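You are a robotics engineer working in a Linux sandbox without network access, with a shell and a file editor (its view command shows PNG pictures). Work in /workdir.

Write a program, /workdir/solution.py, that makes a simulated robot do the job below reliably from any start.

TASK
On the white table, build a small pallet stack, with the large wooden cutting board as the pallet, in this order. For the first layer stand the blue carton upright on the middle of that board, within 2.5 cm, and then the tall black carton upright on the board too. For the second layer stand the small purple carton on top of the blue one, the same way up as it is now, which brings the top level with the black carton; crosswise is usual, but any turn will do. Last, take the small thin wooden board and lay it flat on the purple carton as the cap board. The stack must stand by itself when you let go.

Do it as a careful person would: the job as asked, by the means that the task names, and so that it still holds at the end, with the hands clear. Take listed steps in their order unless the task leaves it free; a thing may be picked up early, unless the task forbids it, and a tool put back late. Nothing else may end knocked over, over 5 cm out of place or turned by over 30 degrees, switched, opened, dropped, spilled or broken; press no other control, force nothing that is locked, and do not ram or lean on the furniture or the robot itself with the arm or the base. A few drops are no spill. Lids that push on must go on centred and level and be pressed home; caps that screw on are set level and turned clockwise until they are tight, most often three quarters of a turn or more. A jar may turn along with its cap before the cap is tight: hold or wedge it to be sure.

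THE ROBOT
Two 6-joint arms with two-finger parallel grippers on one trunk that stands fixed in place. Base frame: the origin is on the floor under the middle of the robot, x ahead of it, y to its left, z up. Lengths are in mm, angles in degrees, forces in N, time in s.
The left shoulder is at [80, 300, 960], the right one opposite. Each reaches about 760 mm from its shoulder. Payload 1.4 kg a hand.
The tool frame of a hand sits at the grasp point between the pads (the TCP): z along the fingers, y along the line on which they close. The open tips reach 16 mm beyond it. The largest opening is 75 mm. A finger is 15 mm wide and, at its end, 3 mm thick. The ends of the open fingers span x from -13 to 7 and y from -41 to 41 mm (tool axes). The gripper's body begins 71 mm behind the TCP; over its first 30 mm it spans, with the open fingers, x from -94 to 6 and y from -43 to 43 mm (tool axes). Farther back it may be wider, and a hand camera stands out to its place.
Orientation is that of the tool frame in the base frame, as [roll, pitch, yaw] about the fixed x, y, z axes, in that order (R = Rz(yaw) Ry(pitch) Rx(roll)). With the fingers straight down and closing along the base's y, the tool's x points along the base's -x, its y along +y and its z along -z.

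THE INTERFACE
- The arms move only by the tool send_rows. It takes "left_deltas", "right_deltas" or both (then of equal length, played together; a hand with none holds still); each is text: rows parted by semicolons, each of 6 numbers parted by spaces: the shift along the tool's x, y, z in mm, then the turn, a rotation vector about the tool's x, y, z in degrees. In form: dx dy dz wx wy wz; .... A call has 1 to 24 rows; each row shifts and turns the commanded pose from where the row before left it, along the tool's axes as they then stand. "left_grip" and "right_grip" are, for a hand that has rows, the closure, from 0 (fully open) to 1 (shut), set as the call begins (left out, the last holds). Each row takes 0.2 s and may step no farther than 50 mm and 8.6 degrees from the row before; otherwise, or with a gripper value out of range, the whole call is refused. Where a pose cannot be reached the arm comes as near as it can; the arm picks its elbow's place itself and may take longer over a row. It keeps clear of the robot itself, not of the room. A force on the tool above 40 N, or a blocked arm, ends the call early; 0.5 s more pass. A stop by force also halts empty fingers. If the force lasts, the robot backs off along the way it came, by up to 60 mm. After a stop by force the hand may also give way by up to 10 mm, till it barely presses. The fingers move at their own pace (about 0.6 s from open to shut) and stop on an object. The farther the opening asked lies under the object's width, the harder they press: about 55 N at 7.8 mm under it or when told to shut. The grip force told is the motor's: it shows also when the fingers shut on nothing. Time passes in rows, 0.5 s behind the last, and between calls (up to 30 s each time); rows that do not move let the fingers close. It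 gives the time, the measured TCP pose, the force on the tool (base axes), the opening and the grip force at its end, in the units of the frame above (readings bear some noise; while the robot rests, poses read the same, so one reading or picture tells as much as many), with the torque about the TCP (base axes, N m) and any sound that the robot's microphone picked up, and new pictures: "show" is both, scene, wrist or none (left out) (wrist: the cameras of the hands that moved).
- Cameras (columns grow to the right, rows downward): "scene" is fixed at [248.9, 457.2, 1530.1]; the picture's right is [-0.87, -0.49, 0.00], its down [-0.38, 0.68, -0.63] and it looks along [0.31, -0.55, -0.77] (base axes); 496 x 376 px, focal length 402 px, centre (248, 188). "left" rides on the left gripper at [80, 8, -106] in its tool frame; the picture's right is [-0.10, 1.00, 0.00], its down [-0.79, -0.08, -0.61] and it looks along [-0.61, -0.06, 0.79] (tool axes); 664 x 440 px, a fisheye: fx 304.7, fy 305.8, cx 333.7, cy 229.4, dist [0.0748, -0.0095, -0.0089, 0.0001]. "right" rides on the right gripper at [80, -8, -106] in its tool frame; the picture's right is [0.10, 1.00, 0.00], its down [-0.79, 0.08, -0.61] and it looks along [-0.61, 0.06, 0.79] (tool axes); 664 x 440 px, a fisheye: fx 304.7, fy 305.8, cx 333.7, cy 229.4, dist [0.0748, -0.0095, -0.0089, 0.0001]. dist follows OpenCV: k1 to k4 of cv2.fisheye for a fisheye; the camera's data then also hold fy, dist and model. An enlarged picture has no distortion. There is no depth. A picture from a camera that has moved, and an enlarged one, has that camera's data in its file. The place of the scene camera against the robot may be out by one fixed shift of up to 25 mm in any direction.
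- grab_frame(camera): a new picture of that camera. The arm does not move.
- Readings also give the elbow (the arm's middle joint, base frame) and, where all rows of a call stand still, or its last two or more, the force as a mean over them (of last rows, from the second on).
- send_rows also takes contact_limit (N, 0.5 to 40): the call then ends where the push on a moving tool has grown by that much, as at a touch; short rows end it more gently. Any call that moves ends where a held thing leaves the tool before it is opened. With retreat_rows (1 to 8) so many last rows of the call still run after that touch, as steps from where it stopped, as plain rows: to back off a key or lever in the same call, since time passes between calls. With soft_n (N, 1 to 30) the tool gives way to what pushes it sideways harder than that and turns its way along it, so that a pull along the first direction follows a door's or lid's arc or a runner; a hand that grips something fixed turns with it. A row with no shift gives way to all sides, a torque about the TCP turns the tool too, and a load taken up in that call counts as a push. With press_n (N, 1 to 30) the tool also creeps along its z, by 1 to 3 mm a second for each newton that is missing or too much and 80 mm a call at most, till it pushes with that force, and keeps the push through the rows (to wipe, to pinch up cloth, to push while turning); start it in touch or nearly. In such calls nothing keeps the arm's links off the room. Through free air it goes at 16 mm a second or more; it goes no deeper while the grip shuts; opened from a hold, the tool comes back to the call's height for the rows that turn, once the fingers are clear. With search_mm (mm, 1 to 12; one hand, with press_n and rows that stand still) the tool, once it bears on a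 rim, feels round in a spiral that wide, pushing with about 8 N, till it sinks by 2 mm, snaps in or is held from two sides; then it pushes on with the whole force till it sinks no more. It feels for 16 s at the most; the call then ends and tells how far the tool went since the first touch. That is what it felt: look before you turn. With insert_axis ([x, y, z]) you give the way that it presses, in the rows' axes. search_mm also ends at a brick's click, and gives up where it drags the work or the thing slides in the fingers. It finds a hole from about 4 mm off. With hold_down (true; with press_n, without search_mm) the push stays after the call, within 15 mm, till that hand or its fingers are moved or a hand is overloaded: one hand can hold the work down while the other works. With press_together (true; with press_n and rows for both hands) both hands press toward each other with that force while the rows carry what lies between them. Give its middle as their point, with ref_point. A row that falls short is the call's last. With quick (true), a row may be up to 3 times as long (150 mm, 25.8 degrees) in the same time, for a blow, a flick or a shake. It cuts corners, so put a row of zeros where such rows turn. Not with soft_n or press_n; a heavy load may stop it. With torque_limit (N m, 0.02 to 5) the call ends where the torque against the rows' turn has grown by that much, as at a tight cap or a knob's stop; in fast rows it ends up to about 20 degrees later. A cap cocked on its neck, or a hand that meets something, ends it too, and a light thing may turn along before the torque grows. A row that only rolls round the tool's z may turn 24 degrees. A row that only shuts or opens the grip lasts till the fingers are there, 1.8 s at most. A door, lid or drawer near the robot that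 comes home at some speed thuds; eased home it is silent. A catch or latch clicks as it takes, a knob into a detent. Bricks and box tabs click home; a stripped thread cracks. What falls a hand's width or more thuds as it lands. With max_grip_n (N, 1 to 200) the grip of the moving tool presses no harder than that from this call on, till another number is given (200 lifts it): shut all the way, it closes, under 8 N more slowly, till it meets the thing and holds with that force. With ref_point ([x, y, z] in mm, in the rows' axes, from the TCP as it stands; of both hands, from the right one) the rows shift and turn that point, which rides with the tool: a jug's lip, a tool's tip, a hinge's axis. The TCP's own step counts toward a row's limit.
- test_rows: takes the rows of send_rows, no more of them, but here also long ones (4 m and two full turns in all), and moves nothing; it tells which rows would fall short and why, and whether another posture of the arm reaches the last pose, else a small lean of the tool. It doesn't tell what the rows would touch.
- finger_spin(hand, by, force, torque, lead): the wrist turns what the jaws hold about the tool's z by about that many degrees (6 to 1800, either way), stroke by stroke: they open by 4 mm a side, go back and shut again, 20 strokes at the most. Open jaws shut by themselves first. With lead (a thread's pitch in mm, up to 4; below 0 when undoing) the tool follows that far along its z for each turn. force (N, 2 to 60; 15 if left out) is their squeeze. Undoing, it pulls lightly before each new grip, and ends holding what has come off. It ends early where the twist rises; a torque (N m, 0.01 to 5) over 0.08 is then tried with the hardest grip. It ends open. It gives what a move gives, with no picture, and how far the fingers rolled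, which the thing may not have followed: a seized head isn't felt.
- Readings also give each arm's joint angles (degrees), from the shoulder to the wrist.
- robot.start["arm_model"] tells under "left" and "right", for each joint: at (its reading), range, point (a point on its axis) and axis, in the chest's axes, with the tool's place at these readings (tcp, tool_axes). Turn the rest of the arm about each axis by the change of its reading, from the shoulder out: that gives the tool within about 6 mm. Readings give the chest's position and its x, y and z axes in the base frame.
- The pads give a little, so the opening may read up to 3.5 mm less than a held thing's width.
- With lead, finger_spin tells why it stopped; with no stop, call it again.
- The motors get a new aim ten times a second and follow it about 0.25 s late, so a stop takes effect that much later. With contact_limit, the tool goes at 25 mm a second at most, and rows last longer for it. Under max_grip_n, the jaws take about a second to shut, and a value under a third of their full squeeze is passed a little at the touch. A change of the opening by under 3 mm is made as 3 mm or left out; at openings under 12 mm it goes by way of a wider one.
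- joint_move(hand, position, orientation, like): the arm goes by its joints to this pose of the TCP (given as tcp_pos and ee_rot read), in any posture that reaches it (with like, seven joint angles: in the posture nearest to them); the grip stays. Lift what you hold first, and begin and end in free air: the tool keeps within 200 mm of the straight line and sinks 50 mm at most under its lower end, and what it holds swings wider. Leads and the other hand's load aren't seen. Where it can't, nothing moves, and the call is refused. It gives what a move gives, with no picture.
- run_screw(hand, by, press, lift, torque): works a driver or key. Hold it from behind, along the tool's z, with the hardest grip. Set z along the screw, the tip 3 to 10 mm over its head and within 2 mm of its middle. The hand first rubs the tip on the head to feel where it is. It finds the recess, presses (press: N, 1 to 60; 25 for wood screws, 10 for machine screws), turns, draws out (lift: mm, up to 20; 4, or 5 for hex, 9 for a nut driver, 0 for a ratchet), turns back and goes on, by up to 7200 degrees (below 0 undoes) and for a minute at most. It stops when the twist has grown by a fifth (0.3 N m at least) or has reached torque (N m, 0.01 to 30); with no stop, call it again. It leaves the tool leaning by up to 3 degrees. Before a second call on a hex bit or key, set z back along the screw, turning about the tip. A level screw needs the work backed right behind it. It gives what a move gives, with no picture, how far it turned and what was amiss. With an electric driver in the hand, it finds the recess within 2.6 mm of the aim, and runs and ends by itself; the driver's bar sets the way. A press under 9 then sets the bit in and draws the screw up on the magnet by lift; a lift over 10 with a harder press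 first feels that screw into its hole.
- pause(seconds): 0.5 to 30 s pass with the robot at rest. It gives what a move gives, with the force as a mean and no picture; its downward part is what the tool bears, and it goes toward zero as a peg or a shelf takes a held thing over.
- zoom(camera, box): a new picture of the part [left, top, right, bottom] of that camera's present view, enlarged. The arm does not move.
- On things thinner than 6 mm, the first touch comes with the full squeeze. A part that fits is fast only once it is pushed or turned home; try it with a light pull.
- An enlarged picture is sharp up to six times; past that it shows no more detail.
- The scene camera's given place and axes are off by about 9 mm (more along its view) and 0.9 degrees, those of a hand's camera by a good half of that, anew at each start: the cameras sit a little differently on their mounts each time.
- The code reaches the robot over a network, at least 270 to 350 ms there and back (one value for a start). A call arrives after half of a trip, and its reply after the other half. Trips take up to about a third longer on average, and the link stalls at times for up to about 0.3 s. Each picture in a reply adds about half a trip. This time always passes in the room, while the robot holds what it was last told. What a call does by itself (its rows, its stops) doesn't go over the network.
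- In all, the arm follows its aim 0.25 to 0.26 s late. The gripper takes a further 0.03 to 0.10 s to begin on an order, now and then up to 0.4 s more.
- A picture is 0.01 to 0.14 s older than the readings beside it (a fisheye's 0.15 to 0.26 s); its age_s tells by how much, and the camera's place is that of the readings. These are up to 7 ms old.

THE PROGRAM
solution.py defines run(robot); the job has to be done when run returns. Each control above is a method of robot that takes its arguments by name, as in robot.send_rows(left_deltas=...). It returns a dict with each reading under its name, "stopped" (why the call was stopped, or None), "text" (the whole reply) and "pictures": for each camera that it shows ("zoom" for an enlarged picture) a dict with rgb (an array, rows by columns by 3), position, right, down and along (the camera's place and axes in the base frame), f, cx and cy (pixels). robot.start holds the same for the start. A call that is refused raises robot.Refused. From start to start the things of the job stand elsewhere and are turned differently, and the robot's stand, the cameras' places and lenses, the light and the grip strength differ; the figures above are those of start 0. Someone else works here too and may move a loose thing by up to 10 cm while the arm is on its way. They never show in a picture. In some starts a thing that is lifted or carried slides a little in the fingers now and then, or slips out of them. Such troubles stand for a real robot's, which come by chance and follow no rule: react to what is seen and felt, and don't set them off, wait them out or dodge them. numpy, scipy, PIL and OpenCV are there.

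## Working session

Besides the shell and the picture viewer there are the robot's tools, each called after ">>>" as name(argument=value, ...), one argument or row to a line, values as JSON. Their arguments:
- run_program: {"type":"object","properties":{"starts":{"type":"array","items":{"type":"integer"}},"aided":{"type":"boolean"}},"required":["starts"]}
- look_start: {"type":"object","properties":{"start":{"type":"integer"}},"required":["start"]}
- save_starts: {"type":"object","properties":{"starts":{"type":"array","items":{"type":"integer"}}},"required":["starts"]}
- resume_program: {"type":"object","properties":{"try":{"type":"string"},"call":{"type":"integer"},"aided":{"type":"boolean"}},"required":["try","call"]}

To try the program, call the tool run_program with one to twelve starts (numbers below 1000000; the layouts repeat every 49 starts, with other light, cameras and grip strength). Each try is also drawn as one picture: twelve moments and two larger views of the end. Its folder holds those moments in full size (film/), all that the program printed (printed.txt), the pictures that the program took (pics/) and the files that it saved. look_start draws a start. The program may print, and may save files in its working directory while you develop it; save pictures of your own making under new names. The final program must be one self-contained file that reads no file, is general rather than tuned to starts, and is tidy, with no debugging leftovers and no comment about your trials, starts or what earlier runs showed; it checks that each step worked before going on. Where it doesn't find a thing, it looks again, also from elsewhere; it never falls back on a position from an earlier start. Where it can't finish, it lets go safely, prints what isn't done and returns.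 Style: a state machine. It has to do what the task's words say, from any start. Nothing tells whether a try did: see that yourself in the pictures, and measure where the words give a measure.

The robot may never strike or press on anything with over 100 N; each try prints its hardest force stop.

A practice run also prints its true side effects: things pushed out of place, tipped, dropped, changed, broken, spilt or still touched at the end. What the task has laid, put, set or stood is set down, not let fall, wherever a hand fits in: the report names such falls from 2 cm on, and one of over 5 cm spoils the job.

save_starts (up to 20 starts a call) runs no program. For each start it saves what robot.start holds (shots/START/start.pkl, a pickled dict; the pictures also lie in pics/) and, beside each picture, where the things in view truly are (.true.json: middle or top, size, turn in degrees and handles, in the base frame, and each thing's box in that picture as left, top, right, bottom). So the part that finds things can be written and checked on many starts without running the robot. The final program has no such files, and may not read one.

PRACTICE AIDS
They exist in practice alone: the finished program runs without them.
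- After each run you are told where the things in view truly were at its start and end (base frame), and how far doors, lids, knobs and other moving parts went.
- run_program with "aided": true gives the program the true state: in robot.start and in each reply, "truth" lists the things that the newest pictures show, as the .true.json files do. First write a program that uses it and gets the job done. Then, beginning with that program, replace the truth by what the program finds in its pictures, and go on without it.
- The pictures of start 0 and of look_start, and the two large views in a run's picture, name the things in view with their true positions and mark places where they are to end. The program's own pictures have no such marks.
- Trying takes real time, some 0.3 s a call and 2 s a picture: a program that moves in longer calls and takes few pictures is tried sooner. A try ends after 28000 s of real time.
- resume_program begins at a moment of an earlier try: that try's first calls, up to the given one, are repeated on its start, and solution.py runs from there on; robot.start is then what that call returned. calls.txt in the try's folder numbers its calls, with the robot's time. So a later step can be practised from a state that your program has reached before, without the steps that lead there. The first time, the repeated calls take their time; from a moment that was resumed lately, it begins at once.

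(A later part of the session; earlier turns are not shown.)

View /workdir/view/a.png

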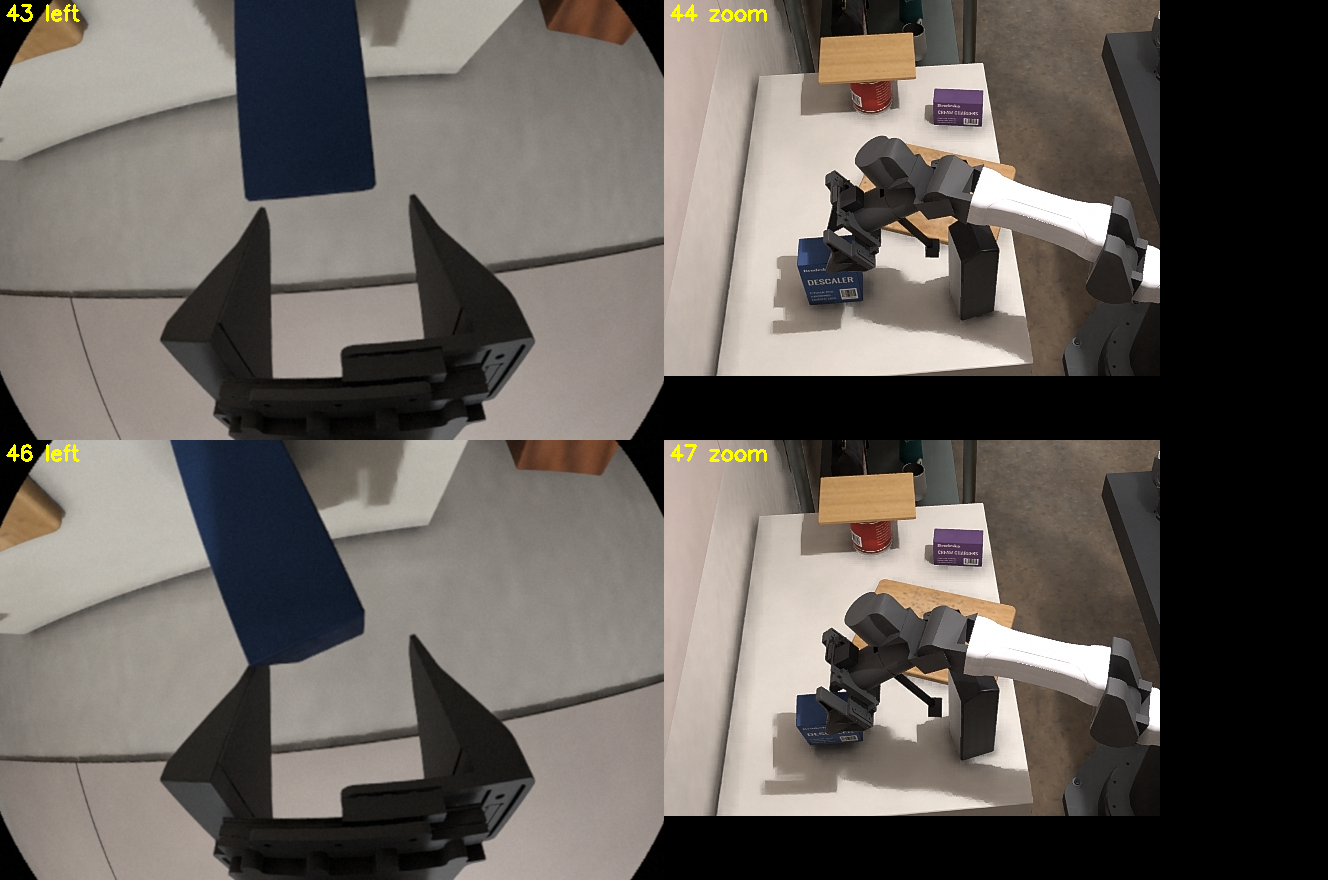

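```bash
cd /workdir; wc -l dev/p*.py; cat dev/p1_geometry.py dev/p2_robot.py
```

```text
  174 dev/p1_geometry.py
  119 dev/p2_robot.py
  328 dev/p3_vision.py
  192 dev/p4_arm.py
  509 dev/p5_plan.py
  270 dev/p6_scene.py
  363 dev/p7_job.py
   57 dev/perc.py
 2012 total
import numpy as np
import cv2
from scipy.linalg import block_diag
from scipy.spatial import ConvexHull
from scipy.spatial.transform import Rotation

# ---------------------------------------------------------------- poses (4 x 4, mm and degrees)

UP = np.array([0.0, 0.0, 1.0])


def turn(axis, degrees):
    """Rotation about axis 0, 1 or 2; for an array of angles, one matrix each."""
    a = np.radians(degrees)
    i, j = (axis + 1) % 3, (axis + 2) % 3
    R = np.zeros(np.shape(a) + (3, 3))
    R[..., axis, axis] = 1
    R[..., i, i] = R[..., j, j] = np.cos(a)
    R[..., j, i] = np.sin(a)
    R[..., i, j] = -np.sin(a)
    return R


def pose(R=np.eye(3), p=(0, 0, 0)):
    T = np.zeros(np.broadcast_shapes(np.shape(R)[:-2], np.shape(p)[:-1]) + (4, 4))
    T[..., :3, :3], T[..., :3, 3], T[..., 3, 3] = R, p, 1
    return T


def inverse(T):
    R = np.swapaxes(T[..., :3, :3], -1, -2)
    return pose(R, -(R @ T[..., :3, 3:])[..., 0])


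def carry(T, points):
    return points @ np.swapaxes(T[..., :3, :3], -1, -2) + T[..., None, :3, 3]


def shifted(T, d):
    return pose(T[..., :3, :3], T[..., :3, 3] + d)


def nudged(T, twist):
    """T shifted by twist[:3] and turned about its own origin by twist[3:], in the outer axes."""
    return pose(Rotation.from_rotvec(twist[3:], degrees=True).as_matrix() @ T[:3, :3], T[:3, 3] + twist[:3])


def twist_between(A, B):
    """The twist that nudges A into B."""
    return np.r_[B[:3, 3] - A[:3, 3], Rotation.from_matrix(B[:3, :3] @ A[:3, :3].T).as_rotvec(degrees=True)]


def apart(A, B):
    """Distance and angle between two poses."""
    t = twist_between(A, B)
    return np.linalg.norm(t[:3]), np.linalg.norm(t[3:])


def yaw_of(T):
    return np.degrees(np.arctan2(T[1, 0] - T[0, 1], T[0, 0] + T[1, 1]))


def lean_of(T):
    return np.degrees(np.arccos(np.clip(T[2, 2], -1, 1)))


def levelled(T, pivot):
    """T tipped about a point till its most nearly upright axis is upright."""
    axis = np.abs(T[2, :3]).argmax()
    tip = np.cross(T[:3, axis] * np.sign(T[2, axis]), UP)
    R = Rotation.from_rotvec(unit(tip) * np.arcsin(min(np.linalg.norm(tip), 1))).as_matrix()
    return pose(R, pivot - R @ pivot) @ T


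def unit(v):
    return v / np.maximum(np.linalg.norm(v, axis=-1, keepdims=True), 1e-9)


def grid(*axes):
    return np.stack(np.meshgrid(*axes, indexing="ij"), -1).reshape(-1, len(axes)).astype(float)


# ---------------------------------------------------------------- the shapes of things

class Solid:
    """A convex solid: its corners, its face planes, and its edges with the two faces at each."""

    def __init__(self, corners):
        hull = ConvexHull(corners)
        self.corners = hull.points[hull.vertices]
        self.planes, face = np.unique(hull.equations.round(5) + 0.0, axis=0, return_inverse=True)
        edges = [(np.delete(tri, k), (face[i], face[j])) for i, tri in enumerate(hull.simplices)
                 for k, j in enumerate(hull.neighbors[i]) if face[i] < face[j]]
        self.edge_ends = hull.points[np.array([e[0] for e in edges])]
        self.edge_faces = np.array([e[1] for e in edges])
        self.half = np.abs(self.corners).max(0)
        self.roof, self.round = None, False

    def distance(self, x, y, z):
        """The signed distance of points from the box or cylinder round the solid, less the parts above its roof."""
        if self.round:
            x, y = np.hypot(x, y), 0 * y
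        a, b, c = (np.abs(v) - float(h) for v, h in zip((x, y, z), self.half))
        d = np.sqrt(np.maximum(a, 0) ** 2 + np.maximum(b, 0) ** 2 + np.maximum(c, 0) ** 2) + np.minimum(np.maximum(np.maximum(a, b), c), 0)
        return d if self.roof is None else np.maximum(d, (z - self.half[2] + self.roof * np.abs(y)) / np.hypot(1, self.roof))

    def skin(self):
        """Points on the faces of that box, closer together on its edges."""
        steps = [np.linspace(-h, h, 2 * int(h / 26 + 1) + 1) for h in self.half]
        fine = [np.linspace(-h, h, int(h / 5) + 2) for h in self.half]
        faces, edges = grid(*steps), grid(*fine)
        return np.r_[faces[(np.abs(faces) == self.half).sum(1) == 1], edges[(np.abs(edges) == self.half).sum(1) >= 2]]

    def outline(self, eye, step):
        """Points on the outline as seen from eye, about step radians apart, with their edges' directions."""
        facing = self.planes[:, :3] @ eye + self.planes[:, 3] > 0
        ends = self.edge_ends[facing[self.edge_faces[:, 0]] != facing[self.edge_faces[:, 1]]]
        points, directions = [np.zeros((0, 3))], [np.zeros((0, 3))]
        for a, b in ends:
            u, v = unit(a - eye), unit(b - eye)
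            n = int(np.arccos(np.clip(u @ v, -1, 1)) / step + 0.4)
            t = (np.arange(n) + 0.5) / max(n, 1)
            wa, wb = (1 - t) / np.linalg.norm(a - eye), t / np.linalg.norm(b - eye)
            points.append((wa[:, None] * a + wb[:, None] * b) / (wa + wb)[:, None])
            d = unit(b - a)
            directions.append(np.tile(d * np.sign(np.cross(u, d) @ (self.corners.mean(0) - eye)), (n, 1)))
        return np.concatenate(points), np.concatenate(directions)

    def entry(self, eye, rays):
        """Where eye + t * ray enters the solid (inf where it misses)."""
        speed = rays @ self.planes[:, :3].T
        speed[np.abs(speed) < 1e-9] = 1e-9
        t = -(self.planes[:, :3] @ eye + self.planes[:, 3]) / speed
        near = np.where(speed < 0, t, 0).max(1)
        return np.where(near < np.where(speed > 0, t, np.inf).min(1), near, np.inf)


def mirrored(points):
    """The points with their mirror images in x and in y."""
    return np.concatenate([np.array(points, float) * [i, j, 1] for i in (1, -1) for j in (1, -1)])


def block(x, y, z):
    return Solid(mirrored([(x / 2, y / 2, z / 2), (x / 2, y / 2, -z / 2)]))


def board(x, y, z, corner, bevel):
    return Solid(mirrored([(x / 2 - corner + (corner - inset) * np.cos(a), y / 2 - corner + (corner - inset) * np.sin(a), h)
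                           for inset, h in ((bevel, z / 2), (0, z / 2 - bevel), (0, bevel - z / 2), (bevel, -z / 2))
                           for a in np.radians([0, 30, 60, 90])]))


def gabled(x, y, z, roof, bevel):
    solid = Solid(mirrored([(x / 2 - along, w, h) for along, inset in ((0, bevel), (bevel, 0)) for w, h in
                            ((y / 2 - inset, -z / 2 + inset + 0.8), (y / 2 - inset, z / 2 - roof - inset / 2), (0, z / 2 - inset))]))
    solid.half, solid.roof = np.array([x, y, z]) / 2, 2 * roof / y
    return solid


def cylinder(diameter, bottom, top):
    solid = Solid([turn(2, angle) @ (diameter / 2, 0, h) for angle in range(0, 360, 15) for h in (bottom, top)])
    solid.round = True
    return solid


SHAPES = {
    "table": block(500, 700, 1),
    "pallet": board(280, 200, 14, 12, 1.5),
    "blue": block(90, 50, 130),
    "black": gabled(70, 60, 205, 18.5, 2.0),
    "purple": block(100, 40, 70),
    "cap": block(190, 132, 10),
    "tin": cylinder(84, -60, 60),
}
from p1_geometry import *  #DEV


# ---------------------------------------------------------------- the arms

SIDES = {"left": 1.0, "right": -1.0}
UPPER_ARM, FOREARM, WRIST_LINK, ELBOW_BEND = 264.0, 252.25, 74.0, 13.76
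WRIST = np.array([-44.0, 0.0, -166.3])          # where the last two axes cross, in the tool frame
JOINT_LOW = np.array([-100.0, -88.0, ELBOW_BEND, -88.0, 8.0, -118.0])
JOINT_HIGH = np.array([100.0, 118.0, 165.0, 88.0, 172.0, 118.0])
FINGERS_DOWN = np.diag([-1.0, 1.0, -1.0])
FULL_OPENING = 75.0


def other(side):
    return "left" if side == "right" else "right"


def shoulder_axis(side):
    return np.array([60.0, 300.0 * SIDES[side], 960.0])


def tool_axes(heading, tilt, roll=0.0):
    """Fingers down, then rolled, tilted forward and headed."""
    return turn(2, heading) @ turn(1, -np.asarray(tilt, float)) @ turn(2, roll) @ FINGERS_DOWN


def skeleton(side, q):
    """For joint angles q (..., 6): the tool pose, and shoulder, elbow, wrist joint, wrist and wrist motor."""
    s = SIDES[side]
    swing = turn(2, -s * q[..., 0])
    pitch = q[..., 1] + q[..., 2] + q[..., 3]
    points = [shoulder_axis(side) + 20 * swing[..., 0]]
    for length, angle in ((UPPER_ARM, q[..., 1]), (FOREARM, q[..., 1] + q[..., 2] - ELBOW_BEND), (WRIST_LINK, pitch)):
        points.append(points[-1] + length * (swing @ turn(1, angle))[..., 2])
    link = swing @ turn(1, pitch - 180)
    R = link @ turn(0, s * (q[..., 4] - 90)) @ turn(2, s * q[..., 5]) @ FINGERS_DOWN
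    return pose(R, points[-1] - R @ WRIST), np.stack(points + [points[-1] + 65 * link[..., 0]], -2)


def joints_for(side, T):
    """Joint angles for tool poses T; NaN where the wrist is out of reach."""
    s = SIDES[side]
    W = T[..., :3, 3] + T[..., :3, :3] @ WRIST - shoulder_axis(side)
    heading = np.degrees(np.arctan2(W[..., 1], W[..., 0]))
    M = turn(2, -heading) @ T[..., :3, :3] @ FINGERS_DOWN
    pitch = np.arctan2(M[..., 0, 2], M[..., 2, 2]) + np.pi
    r = np.hypot(W[..., 0], W[..., 1]) - 20 - WRIST_LINK * np.sin(pitch)
    h = W[..., 2] - WRIST_LINK * np.cos(pitch)
    k = (r * r + h * h - UPPER_ARM ** 2 - FOREARM ** 2) / (2 * UPPER_ARM * FOREARM)
    bend = np.arccos(np.where(np.abs(k) <= 1, k, np.nan))
    lift = np.degrees(np.arctan2(r, h) - np.arctan2(FOREARM * np.sin(bend), UPPER_ARM + FOREARM * k))
    elbow = np.degrees(bend) + ELBOW_BEND
    return np.stack([-s * heading, lift, elbow, np.degrees(pitch) - lift - elbow,
                     90 + s * np.degrees(np.arcsin(np.clip(-M[..., 1, 2], -1, 1))),
                     s * np.degrees(np.arctan2(M[..., 1, 0], M[..., 1, 1]))], -1)


def joint_room(q):
    """Degrees left to the nearest joint limit; a nearly straight elbow counts less."""
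    room = np.minimum((q - JOINT_LOW) * [1, 1, 0.35, 1, 1, 1], JOINT_HIGH - q).min(-1)
    return np.nan_to_num(room, nan=-99.0)


def arm_balls(points):
    """The arm's links, from the points of skeleton(), as balls: centres and radii."""
    links = ((0, 1, 8, 42), (1, 2, 8, 42), (2, 3, 3, 38), (3, 4, 3, 42))
    centres = [points[..., a, None, :] + (points[..., b, None, :] - points[..., a, None, :]) * np.linspace(0, 1, n)[:, None]
               for a, b, n, _ in links]
    return np.concatenate(centres, -2), np.concatenate([np.full(n, r) for _, _, n, r in links])


def finger_points(opening, s):
    """Points on one finger's inner and outer face (tool frame)."""
    rows = ((16, -7, 3), (5, -16, 5), (-6, -26, 6), (-17, -37, 8), (-27, -47, 12), (-37, -60, 17),
            (-46, -76, 21), (-54, -95, 25), (-71, -95, 25))
    return np.array([(x, s * (opening / 2 + y), z) for z, back, thick in rows for y in (0, thick)
                     for x in np.linspace(back, 7, int((7 - back) / 15) + 2)])


def hand_balls(opening):
    """The gripper with its camera as balls (tool frame): the fingers' skin first, then the rest."""
    fingers = np.concatenate([finger_points(opening, s) for s in (1, -1)])
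    rest = [(*p, 13) for p in grid(np.linspace(-82, -6, 5), np.linspace(-33, 33, 5), [-77])]
    rest += [(-44, 0, z, 31) for z in (-105, -130, -155, -180)] + [(-82, 0, -102, 18)]
    rest += [(x, 0, -121, 12) for x in np.linspace(-5, 67, 7)] + [(84, 0, -118, 22)]
    balls = np.concatenate([np.c_[fingers, np.zeros(len(fingers))], rest])
    return balls[:, :3], balls[:, 3]


def hand_solids(opening):
    """The gripper as convex solids (tool frame), for what it hides from a camera."""
    fingers = [finger_points(opening, s) for s in (1, -1)]
    parts = [f[keep] for f in fingers for keep in (f[:, 2] >= -17, (f[:, 2] <= -17) & (f[:, 0] >= -61), f[:, 2] <= -37)]
    parts += [grid((-95, 7), (-46, 46), (-63, -92)), grid((-74, -14), (-30, 30), (-92, -200))]
    return [Solid(p) for p in parts]


class OpenJaws:
    """The outline that the open gripper shows its own camera (tool frame)."""

    OUTER = [(7, 1.5, 16), (7, 2.9, 10), (7, 4.2, 2), (7, 5.8, -8), (7, 8.9, -18), (7, 13.3, -28), (7, 17.4, -38),
             (7, 20.8, -46), (7, 22.8, -52)]
    INNER = [(-49.6, 2.9, -28), (-38.1, 1.7, -18), (-28.8, 1.1, -8), (-19.7, 0.4, 2), (-12.5, 0.4, 10), (-7, 0.3, 16)]

    def __init__(self, side):
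        lines = [((np.array(line) + [0, FULL_OPENING / 2, 0]) * [1, s, 1])[::s] for line in (self.OUTER, self.INNER) for s in (1, -1)]
        for z, ys in ((-63.5, np.linspace(4, 21, 4)), (-73.4, -np.linspace(7, 21, 4))):
            lines.append(grid([7], np.sort(SIDES[side] * ys), [z]))
        a, b = np.concatenate([line[:-1] for line in lines]), np.concatenate([line[1:] for line in lines])
        self.points = np.concatenate([a + t * (b - a) for t in (0.17, 0.5, 0.83)])
        self.directions = np.tile(unit(b - a), (3, 1))

    def outline(self, eye, step):
        return self.points, self.directions


# What the cameras go by: the tin's red label, and else the whole shapes.
LOOKS = {**SHAPES, "tin": cylinder(83, -57, 36), **{side: OpenJaws(side) for side in SIDES}}
```

```bash
cd /workdir; cat dev/p3_vision.py dev/p4_arm.py
```

```text
from p2_robot import *  #DEV


# ---------------------------------------------------------------- cameras and colours

COLOUR = {"table": "white", "pallet": "wood", "cap": "wood", "tin": "red", "blue": "blue", "purple": "purple", "black": "black",
          "left": "black", "right": "black"}
CARTONS = ("blue", "black", "purple")
TABLE_TOP = 760.0


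class Frame:
    """A pose under estimation: in the base frame or on a parent, with its prior and that prior's spread."""

    def __init__(self, T, parent=None):
        self.T, self.parent = T, parent
        self.expect(np.zeros(6))

    def expect(self, spread, T=None):
        self.T = self.T if T is None else T
        spread = np.array(spread, float)
        self.prior, self.covariance = self.T, spread if spread.ndim == 2 else np.diag(np.maximum(spread, 1e-3) ** 2)
        return self

    def world(self):
        return self.T if self.parent is None else self.parent.world() @ self.T

    def lineage(self):
        return [self] + (self.parent.lineage() if self.parent else [])

    def motion(self, X):
        """How world points X riding on this frame move with its twist: (n, 3, 6)."""
        A = np.eye(3) if self.parent is None else self.parent.world()[:3, :3]
        spin = np.radians(np.cross(A.T[None], (X - self.world()[:3, 3])[:, None])).transpose(0, 2, 1)
        return np.concatenate([np.broadcast_to(A, spin.shape), spin], 2)


def camera_pose(picture):
    R = np.stack([picture["right"], picture["down"], picture["along"]], 1)
    return pose(Rotation.from_matrix(R).as_matrix(), picture["position"])


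def above(x, level, softness):
    return 0.5 + 0.5 * np.tanh((x - level) / (2 * softness))


def pick(image, uv):
    """The image's values at the pixel places uv (..., 2), interpolated."""
    flat = np.asarray(uv, np.float32).reshape(-1, 2)
    padded = np.resize(flat, (-(-max(len(flat), 1) // 1024), 1024, 2))
    values = cv2.remap(image, padded, None, cv2.INTER_LINEAR, borderMode=cv2.BORDER_REPLICATE)
    return values.reshape((-1,) + image.shape[2:])[:len(flat)].reshape(uv.shape[:-1] + image.shape[2:])


class View:
    """One picture, with the frame of its camera."""

    def __init__(self, picture, camera):
        self.camera = camera
        self.rgb = cv2.GaussianBlur(np.asarray(picture["rgb"], np.float32), (0, 0), 0.7)
        self.focal = np.array([picture["f"], picture.get("fy", picture["f"])], float)
        self.centre = np.array([picture["cx"], picture["cy"]], float)
        self.size = np.array(self.rgb.shape[1::-1])
        self.angles = self.radii = None
        if picture.get("model") == "fisheye":
            self.angles = np.linspace(0, 1.45, 300)
            self.radii = self.angles * np.polyval(np.r_[picture["dist"][::-1], 1], self.angles ** 2)
        self.robot_depth = np.full(self.rgb.shape[:2], 1e5, np.float32)
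        self.colours = {}

    def eye(self):
        return self.camera.world()[:3, 3]

    def pixels(self, C):
        """Pixel places of points in the camera's axes; far outside the picture for those it can't see."""
        if self.angles is None:
            scale = 1 / np.maximum(C[..., 2], 1e-3)
        else:
            r = np.maximum(np.hypot(C[..., 0], C[..., 1]), 1e-6)
            scale = np.interp(np.arctan2(r, C[..., 2]), self.angles, self.radii, right=50.0) / r
        return np.clip(C[..., :2] * scale[..., None] * self.focal + self.centre, -2e4, 2e4)

    def project(self, X):
        T = self.camera.world()
        return self.pixels((X - T[:3, 3]) @ T[:3, :3])

    def rays(self, uv):
        """Unit rays (base frame) through pixel places."""
        m = (uv - self.centre) / self.focal
        r = np.maximum(np.linalg.norm(m, axis=-1, keepdims=True), 1e-9)
        angle = np.arctan(r) if self.angles is None else np.interp(r, self.radii, self.angles)
        return np.concatenate([m / r * np.sin(angle), np.cos(angle)], -1) @ self.camera.world()[:3, :3].T

    def inside(self, uv, margin=3):
        ok = ((uv > margin) & (uv < self.size - 1 - margin)).all(-1)
        if self.angles is not None:
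            ok &= np.linalg.norm((uv - self.centre) / self.focal, axis=-1) < 1.1
        return ok

    def sparse_pixels(self, step):
        return grid(np.arange(step / 2, self.size[1], step), np.arange(step / 2, self.size[0], step))[:, ::-1]

    def tint(self):
        """The camera's colour cast, from where the white table is expected."""
        uv = self.sparse_pixels(4)
        rays, eye = self.rays(uv), self.eye()
        hit = eye + rays * ((TABLE_TOP - eye[2]) / np.minimum(rays[:, 2:], -1e-6))
        zone = (np.abs(hit[:, 0] - 600) < 250) & (np.abs(hit[:, 1] + 50) < 380)
        c = pick(self.rgb, uv[zone])
        c = c[c[:, 2] > 0.7 * np.percentile(c[:, 2], 80)] + 1
        unclipped = c[c.max(1) < 250]
        c = unclipped if len(unclipped) > 40 else c
        cool = c[:, 2] / c[:, 0]
        return np.median((c / c[:, 2:])[cool >= np.percentile(cool, 30)], 0)

    def balance(self, tint):
        """Maps of how well each pixel fits each colour."""
        white = tint * max(np.percentile((self.rgb / tint).min(2), 92), 110)
        L = np.log((self.rgb / white.astype(np.float32)) + 0.03)
        red, blue, light = L[..., 0] - L[..., 1], L[..., 2] - L[..., 1], L[..., 1]
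        grey = 1 - above(np.hypot(red, blue), 0.2, 0.03)
        self.colours = {
            "blue": above(blue - red, 0.33, 0.05) * above(-red, 0.04, 0.03),
            "purple": above(red + blue, 0.28, 0.05) * above(np.minimum(red, blue), 0.05, 0.025),
            "red": above(red, 0.58, 0.07),
            "wood": above(red - blue, 0.28, 0.035) * above(light, -1.35, 0.1) * above(-red, -0.42, 0.04) * above(-blue, 0.1, 0.03),
            "black": above(-light, 0.95, 0.12) * np.maximum(grey, above(-light, 2.2, 0.1)),
            "dark": above(-light, 0.55, 0.1) * above(blue - red, -0.3, 0.04),
            "white": np.clip(1 + light / 0.6, 0, 1) * grey}
        return self

    def mask_robot(self, solids, balls):
        """Note how far off the robot is in each pixel: solids are (Solid, pose) pairs, balls (centres, radii)."""
        uv = self.sparse_pixels(4)
        rays, eye = self.rays(uv), self.eye()
        depth = np.full(len(uv), 1e5)
        for solid, T in solids:
            depth = np.minimum(depth, solid.entry(carry(inverse(T), eye[None])[0], rays @ T[:3, :3]))
        for centre, radius in zip(*balls):
            along = rays @ (centre - eye)
            hit = (along > 0) & (np.sum((centre - eye) ** 2) - along ** 2 < radius ** 2)
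            depth[hit] = np.minimum(depth[hit], along[hit] - radius)
        coarse = depth.reshape(-1, len(np.arange(2, self.size[0], 4))).astype(np.float32)
        self.robot_depth = cv2.resize(cv2.erode(coarse, np.ones((3, 3))), tuple(self.size), interpolation=cv2.INTER_NEAREST)
        return self

    def clear(self, name, X, uv, things):
        """Which of these points of a thing are in plain sight, and not in front of something of the same colour."""
        eye = self.eye()
        distance = np.linalg.norm(X - eye, axis=-1)
        ok = self.inside(uv) & (pick(self.robot_depth, uv.round()) > (1e4 if name == "black" else distance))
        for n, frame in things.items():
            if n not in (name, "table") and ok.any():
                T = frame.world()
                entry = SHAPES[n].entry(carry(inverse(T), eye[None])[0], (X[ok] - eye) @ T[:3, :3])
                ok[ok] = entry > (1e3 if COLOUR[n] == COLOUR[name] else 0.99)
        return ok

    def outline(self, name, T, spacing):
        """Points on the outline of a thing at pose T, about spacing pixels apart, and the way outward at each."""
        P, D = LOOKS[name].outline(carry(inverse(T), self.eye()[None])[0], spacing / self.focal[0])
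        X = carry(T, P)
        return X, unit(np.cross(D @ T[:3, :3].T, X - self.eye()))


# ---------------------------------------------------------------- fitting shapes to pictures

def find_edges(view, name, things, reach):
    """Along a thing's expected outline: the points, their pixel normals, how far off its edge lies, and how surely."""
    X, out = view.outline(name, things[name].world(), 10 if name == "table" else 5)
    uv = view.project(X)
    normal = unit(view.project(X + 0.1 * out) - uv)
    slack = min(reach, 3) * out * np.linalg.norm(X - view.eye(), axis=1, keepdims=True) / view.focal[0]
    ok = view.clear(name, X + slack, view.project(X + slack), things) & view.clear(name, X - slack, view.project(X - slack), things)
    X, uv, normal = X[ok], uv[ok], normal[ok]
    if not len(X):
        return X, normal, np.zeros(0), np.zeros(0)
    steps = np.arange(-reach - 4, reach + 5.0)
    lines = (uv[:, None, None] + steps[:, None, None] * normal[:, None, None]
             + np.array([-1.5, 0, 1.5])[:, None] * (normal @ [[0, 1], [-1, 0]])[:, None, None])
    n = 2 * reach + 1

    def beside(colour, way):
        member = pick(view.colours[colour], lines).mean(2)
        return sum(member[:, 4 + way * k:4 + way * k + n] for k in (2, 3, 4)) / 3

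    colour = pick(view.rgb, lines).mean(2)
    slope = np.linalg.norm(colour[:, 2:] - colour[:, :-2], axis=2)
    sharp = np.maximum(slope[:, 3:-3] - 0.5 * (slope[:, 1:-5] + slope[:, 5:-1]), 0)         # the rims of shadows are soft
    likely = np.clip((beside(COLOUR[name], -1) - beside(COLOUR[name], 1) - 0.2) / 0.3, 0, 1)
    if name in CARTONS:
        likely = np.maximum(likely, 0.6 * beside("dark", -1) * (1 - (name != "black") * beside(COLOUR[name], 1)))
    weight = likely * np.clip((sharp - 2) / 7, 0, 1) * view.inside(lines[:, 4:-4, 1])
    best = (weight * sharp ** 0.5 * np.exp(-0.5 * (steps[4:-4] / reach) ** 2)).argmax(1)
    rows = np.arange(len(X))
    a, b, c = (slope[rows, best + 3 + k] for k in (-1, 0, 1))
    return X, normal, steps[best + 4] + np.clip(0.5 * (a - c) / np.minimum(a - 2 * b + c, -1e-3), -0.7, 0.7), weight[rows, best]


def pixel_gradient(view, X, normal):
    """How far each point moves along its pixel normal for a millimetre along each base axis."""
    return np.einsum("nkp,np->nk", view.project(X[:, None] + 0.1 * np.eye(3)) - view.project(X)[:, None], normal) / 0.1


def fit(views, things, free, reaches=(12, 8, 5, 3, 3), names=None):
    """Move the free frames so that the things' outlines meet the edges in the views. Gives each one's information."""
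    column = {frame: 6 * i for i, frame in enumerate(free)}
    stiffness = block_diag(*[np.linalg.inv(f.covariance) for f in free])
    for reach in reaches:
        blocks, offsets, weights = [np.zeros((0, len(stiffness)))], [np.zeros(0)], [np.zeros(0)]
        for view in views:
            for name in names or things:
                X, normal, offset, weight = find_edges(view, name, things, reach)
                gradient = pixel_gradient(view, X, normal)
                J = np.zeros((len(X), len(stiffness)))
                for frames, sign in ((things[name].lineage(), 1), (view.camera.lineage(), -1)):
                    for frame in frames:
                        if frame in column:
                            J[:, column[frame]:column[frame] + 6] += sign * np.einsum("nk,nkj->nj", gradient, frame.motion(X))
                blocks.append(J)
                offsets.append(offset)
                weights.append(weight * (0.4 if name == "table" else 1))
        J, offset, weight = np.concatenate(blocks), np.concatenate(offsets), np.concatenate(weights)
        pull = stiffness @ np.concatenate([twist_between(f.T, f.prior) for f in free])
        step = np.zeros(len(stiffness))
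        for scale in (0.8, 0.5, 0.35, 0.3):
            w = weight / (1 + ((offset - J @ step) / (scale * reach)) ** 2) ** 2 / (0.4 * reach) ** 2
            H = J.T @ (J * w[:, None]) + stiffness
            step = np.linalg.solve(H, J.T @ (w * offset) + pull)
        for frame, i in column.items():
            frame.T = nudged(frame.T, step[i:i + 6])
    return {frame: H[i:i + 6, i:i + 6] for frame, i in column.items()}


def agreement(views, name, things):
    """How many outline points of a thing should show in the views, and at how many an edge is really there."""
    edges = [find_edges(view, name, things, 4) for view in views]
    return sum(len(e[0]) for e in edges), sum(np.sum(e[3] * (np.abs(e[2]) < 1.8)) for e in edges)


# ---------------------------------------------------------------- coarse search

def probes(view, name, T, spacing, width):
    """Points on a thing's outline, with the step (width mm, or 3 pixels at least) to just outside it."""
    distance = np.linalg.norm(T[:3, 3] - view.eye())
    X, out = view.outline(name, T, spacing * view.focal[0] / distance)
    depth = np.linalg.norm(X - view.eye(), axis=1, keepdims=True)
    return X, out * np.maximum(width, 3 * depth / view.focal[0])


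def evidence(view, name, inner, outer, valid):
    """For pairs of pixel places: up to 1 where the thing's colour ends between them, below 0 where it is missing."""
    member = view.colours[COLOUR[name]]
    within, beyond = pick(member, inner), pick(member, outer)
    return (within * (1 - beyond) - 0.6 * (1 - within)) * (valid & view.inside(inner) & view.inside(outer))


def scan(views, name, things, T, shifts, width):
    """The evidence for a thing at pose T under each of the shifts."""
    total = np.zeros(len(shifts))
    for view in views:
        X, out = probes(view, name, T, 14, width)
        if len(X):
            X = X + shifts[:, None]
            inner = view.project(X - out)
            valid = view.clear(name, X - out, inner, things)
            total += evidence(view, name, inner, view.project(X + out), valid).sum(1)
    return total


def shows(views, name, centre, radius):
    """Whether any view has the thing's colour near this place."""
    X = centre + grid(*[np.linspace(-radius, radius, 7)] * 2, [-20, 0, 20])
    return any((pick(v.colours[COLOUR[name]], v.project(X)) * v.inside(v.project(X)) > 0.5).sum() >= 2 for v in views)


def search(views, name, things, starts):
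    """The pose with the best evidence for a thing within 50 mm of any of these; None if there is hardly any."""
    coarse = grid(*[np.arange(-43.75, 50, 12.5)] * 2, [0])
    found = []
    for T in starts:
        scores = scan(views, name, {}, T, coarse, 9)
        found.append((scores.max(), shifted(T, coarse[scores.argmax()])))
    fine = grid(*[np.arange(-12, 13, 4)] * 2, [0])
    best = (3, None)
    for _, T in sorted(found, key=lambda f: -f[0])[:10]:
        for angle in (0, -7, 7):
            turned = nudged(T, np.array([0, 0, 0, 0, 0, angle]))
            scores = scan(views, name, things, turned, fine, 5)
            best = max(best, (scores.max(), shifted(turned, fine[scores.argmax()])), key=lambda f: f[0])
    return best[1]


def realign(view, things, frame, degrees):
    """Turn the frame that carries the view's camera, by up to so many degrees, till the things match the picture."""
    centre, limit = np.zeros(3), degrees
    for width in (10, 5):
        turns = centre + grid(*[np.linspace(-limit, limit, 9)] * 3)
        R = Rotation.from_rotvec(turns, degrees=True).as_matrix()
        pivot = frame.world()[:3, 3]
        cameras = inverse(pose(R, pivot - R @ pivot) @ view.camera.world())
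        total = -2.0 * np.sum(turns ** 2, 1) / degrees ** 2
        for name, thing in things.items():
            X, out = probes(view, name, thing.world(), 40 if name == "table" else 14, width)
            keep = view.inside(view.project(X), -40)
            if keep.any() and frame not in thing.lineage():
                X, out = X[keep], out[keep]
                inner, outer = view.pixels(carry(cameras, X - out)), view.pixels(carry(cameras, X + out))
                valid = view.clear(name, X, view.project(X), things) & (pick(view.robot_depth, inner.round()) > 1e4)
                total += evidence(view, name, inner, outer, valid).sum(1)
        centre, limit = turns[total.argmax()], limit / 3
    frame.T = nudged(frame.T, np.r_[0, 0, 0, centre])


def calibrate_mount(views, side, mount):
    """Where a hand's camera really sits, from how its open fingers show in these views."""
    jaws = {side: Frame(np.eye(4))}
    camera = Frame(mount).expect([5, 4, 5, 0.3, 0.3, 0.3])
    shifts = grid(*[np.arange(-13.5, 14, 1.5)] * 3)
    total = -0.02 * np.sum(shifts ** 2, 1)
    for view in views:
        view.camera = camera
        X, out = view.outline(side, np.eye(4), 5)
        X = X - shifts[:, None]
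        total += evidence(view, side, view.project(X - 1.5 * out), view.project(X + 1.5 * out), True).sum(1)
    camera.T = shifted(camera.T, shifts[total.argmax()])
    fit(views, jaws, [camera], (8, 5, 4, 3))
    return camera.T
from p3_vision import *  #DEV


# ---------------------------------------------------------------- moving an arm

STILL = "0 0 0 0 0 0"


class Stopped(Exception):
    """The robot ended a move early."""


class Arm:
    """One arm: what it was told, what it reads, and how its true pose differs from the reading."""

    # The errors: joint offsets, a twist of the arm's base, one of its tool, and one there that changes with posture.
    SPREAD = np.repeat([0.6, 2.4, 8.0, 0.7, 0.85, 0.25, 1.9, 0.25], 3)
    DRAG = np.array([0.14, 0.4, 0.33, 0.27, 0.27, 0.2])      # how far friction holds each joint behind its command
    GIVE = np.array([0.0, 0.41, 0.46, 2.9, 3.1, 3.1])        # and how far each gives, in degrees for a N m

    def __init__(self, side, reply):
        self.side = side
        self.read(reply)
        self.restart()
        self.weight, self.load_middle = 0.0, np.zeros((1, 3))
        self.errors, self.covariance, self.seen_at = np.zeros(24), np.diag(self.SPREAD ** 2), self.q
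        self.mount = inverse(self.reading) @ camera_pose(reply["pictures"][side])
        self.tint = None

    def read(self, reply):
        R = Rotation.from_euler("xyz", reply[self.side + "_ee_rot"], degrees=True).as_matrix()
        self.reading = pose(R, reply[self.side + "_tcp_pos"])
        self.q = joints_for(self.side, self.reading)
        if np.isnan(self.q).any():
            self.q = np.delete(np.array(reply[self.side + "_joint angles"], float), 2)
        self.opening = float(reply[self.side + "_opening"])

    def restart(self):
        """Count rows from the present pose."""
        self.command, self.due, self.way, self.surplus = self.reading, None, np.zeros(6), np.zeros(6)

    def bear(self, weight, middle=(0, 0, 0)):
        """From now on, make up for this weight (N) at this point of the tool frame."""
        self.weight, self.load_middle = weight, np.array([middle], float)
        self.due, self.surplus = None, np.zeros(6)

    def sag(self, q):
        heights = carry(skeleton(self.side, q + np.eye(7, 6))[0], self.load_middle)[:, 0, 2]
        return self.GIVE * self.weight * np.degrees(heights[:6] - heights[6]) / 1000

    def corrections(self, errors):
        pivot = pose(p=shoulder_axis(self.side))
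        return nudged(pivot, errors[6:12]) @ inverse(pivot), nudged(np.eye(4), errors[12:18] + errors[18:])

    def place(self, q, errors=None):
        """The true tool pose and points of the arm at the joint readings q."""
        errors = self.errors if errors is None else errors
        base, tool = self.corrections(errors)
        T, points = skeleton(self.side, q + errors[:6])
        return base @ T @ tool, carry(base, points)

    def hand(self):
        return self.place(self.q)[0]

    def joints(self, T):
        """The joint readings that truly put the tool at T."""
        base, tool = self.corrections(self.errors)
        return joints_for(self.side, inverse(base) @ T @ inverse(tool)) - self.errors[:6]

    def sensitivity(self, q):
        T = self.place(q)[0]
        return np.stack([twist_between(T, self.place(q, self.errors + 0.01 * e)[0]) for e in np.eye(24)], 1) / 0.01

    def fade(self, q):
        """Forget the posture's share of the error, the more the farther the arm has gone since it was last seen."""
        keep = np.r_[np.ones(18), np.full(6, np.exp(-0.005 - np.linalg.norm(q - self.seen_at) / 40))]
        self.errors = self.errors * keep
        self.covariance = self.covariance * np.outer(keep, keep) + np.diag((1 - keep ** 2) * self.SPREAD ** 2)
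        self.seen_at = q

    def expected_frame(self):
        """The hand's frame, as far as it is known before a picture is fitted."""
        self.fade(self.q)
        H = self.sensitivity(self.q)
        return Frame(self.hand()).expect(H @ self.covariance @ H.T)

    def learn(self, q, frame, information):
        """Take in what a fit found for the hand's frame at the joint readings q."""
        self.fade(q)
        stiffness = np.linalg.inv(frame.covariance)
        seen = information - stiffness
        start, gain = self.errors, np.linalg.inv(self.covariance)
        for _ in range(2):
            H = self.sensitivity(q)
            miss = twist_between(self.place(q)[0], frame.T) + H @ (self.errors - start)
            self.covariance = np.linalg.inv(gain + H.T @ seen @ H)
            self.errors = start + self.covariance @ H.T @ (seen @ miss + stiffness @ twist_between(frame.prior, frame.T))

    def rows(self, path):
        """The rows along a joint path. Each joint is led by its drag, its sag, and by what it has lately trailed beyond these."""
        if self.due is not None:
            self.surplus = np.clip(self.surplus + 0.85 * (self.due - self.q), -2, 2)
        last, lines, self.due = self.q, [], path[-1]
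        for q in path:
            moving = np.abs(q - last) > 0.22
            self.way, last = np.where(moving, np.sign(q - last), self.way), np.where(moving, q, last)
            told = np.clip(q + self.DRAG * self.way + self.sag(q) + self.surplus, JOINT_LOW + 0.5, JOINT_HIGH - 0.5)
            start, T = self.command, skeleton(self.side, told)[0]
            count = int(np.max(np.divide(apart(start, T), (48, 8.2)))) + 1
            for share in np.arange(1, count + 1) / count:
                before, self.command = self.command, nudged(start, share * twist_between(start, T))
                lines.append(" ".join("%.3f" % v for v in twist_between(np.eye(4), inverse(before) @ self.command)))
        return lines


def paced(side, path, speed):
    """A dense joint path as calls of rows that begin and end gently; speed is the most mm in a row."""
    T = skeleton(side, path)[0]
    turns = Rotation.from_matrix(np.swapaxes(T[:-1, :3, :3], 1, 2) @ T[1:, :3, :3]).magnitude()
    steps = np.max([np.linalg.norm(np.diff(T[:, :3, 3], axis=0), axis=1), 5.5 * np.degrees(turns),
                    4.5 * np.abs(np.diff(path, axis=0)).max(1)], 0)
    along = np.r_[0, np.cumsum(steps + 1e-6)]
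    count = int(along[-1] / speed * np.pi / 2) + 2
    calls = -(-count // 20)
    ease = 0.5 - 0.5 * np.cos(np.linspace(0, np.pi, -(-count // calls) + 1)[1:])
    return [np.stack([np.interp((k + ease) * along[-1] / calls, along, joint) for joint in path.T], 1) for k in range(calls)]


class Body:
    """The robot, with both its arms."""

    def __init__(self, robot):
        self.robot = robot
        self.arms = {side: Arm(side, robot.start) for side in SIDES}
        self.latest = None              # the arm that moved last, and where its hand came from

    def send(self, **arguments):
        reply = self.robot.send_rows(**arguments)
        for arm in self.arms.values():
            arm.read(reply)
            if reply["stopped"] and arguments.get(arm.side + "_deltas", STILL) != STILL:
                arm.restart()
        if reply["stopped"]:
            raise Stopped(reply["stopped"])
        return reply

    def follow(self, arm, path, speed):
        """Move along a dense joint path. The joints are soft, so one that falls behind has met something."""
        self.latest = arm, arm.hand()
        for call in paced(arm.side, path, speed):
            rows = arm.rows(call)
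            for first in range(0, len(rows), 24):
                self.send(**{arm.side + "_deltas": ";".join(rows[first:first + 24])})
            distance, angle = apart(arm.hand(), arm.place(call[-1])[0])
            NOTE(arm, call, distance, angle)  #DEV
            if distance > 25 or angle > 5:
                arm.bear(arm.weight, arm.load_middle[0])
                raise Stopped("the %s hand is held back" % arm.side)

    def line(self, arm, T, speed):
        """Move the tool straight to T."""
        start = arm.hand()
        way = twist_between(start, T)
        path = arm.joints(np.array([nudged(start, t * way) for t in np.linspace(0, 1, 15)]))
        if joint_room(path[1:]).min() < -1:
            raise Stopped("out of reach")
        self.follow(arm, np.r_[[arm.q], path[1:]], speed)

    def settle(self, arm, T, tolerance=2.0, tries=4):
        """Correct what the soft joints have left over. Gives how far the tool still is from T."""
        for _ in range(tries):
            distance, angle = apart(arm.hand(), T)
            if distance < tolerance and angle < 0.5 * tolerance:
                break
            self.line(arm, T, 10)
        return apart(arm.hand(), T)[0]

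    def back_off(self):
        """Take the hand that moved last a little way back."""
        if self.latest:
            arm, before = self.latest
            way = twist_between(arm.hand(), before)
            self.line(arm, nudged(arm.hand(), way * 25 / max(np.linalg.norm(way[:3]), 25)), 10)

    def grip(self, arm, opening, force=200):
        """Move the fingers. Gives the force with which they press."""
        side = arm.side
        reply = self.send(**{side + "_deltas": ";".join([STILL] * 4), side + "_grip": 1 - opening / FULL_OPENING}, max_grip_n=force)
        return reply[side + "_grasp_force"]


NOTE = lambda *a: None  #DEV
```

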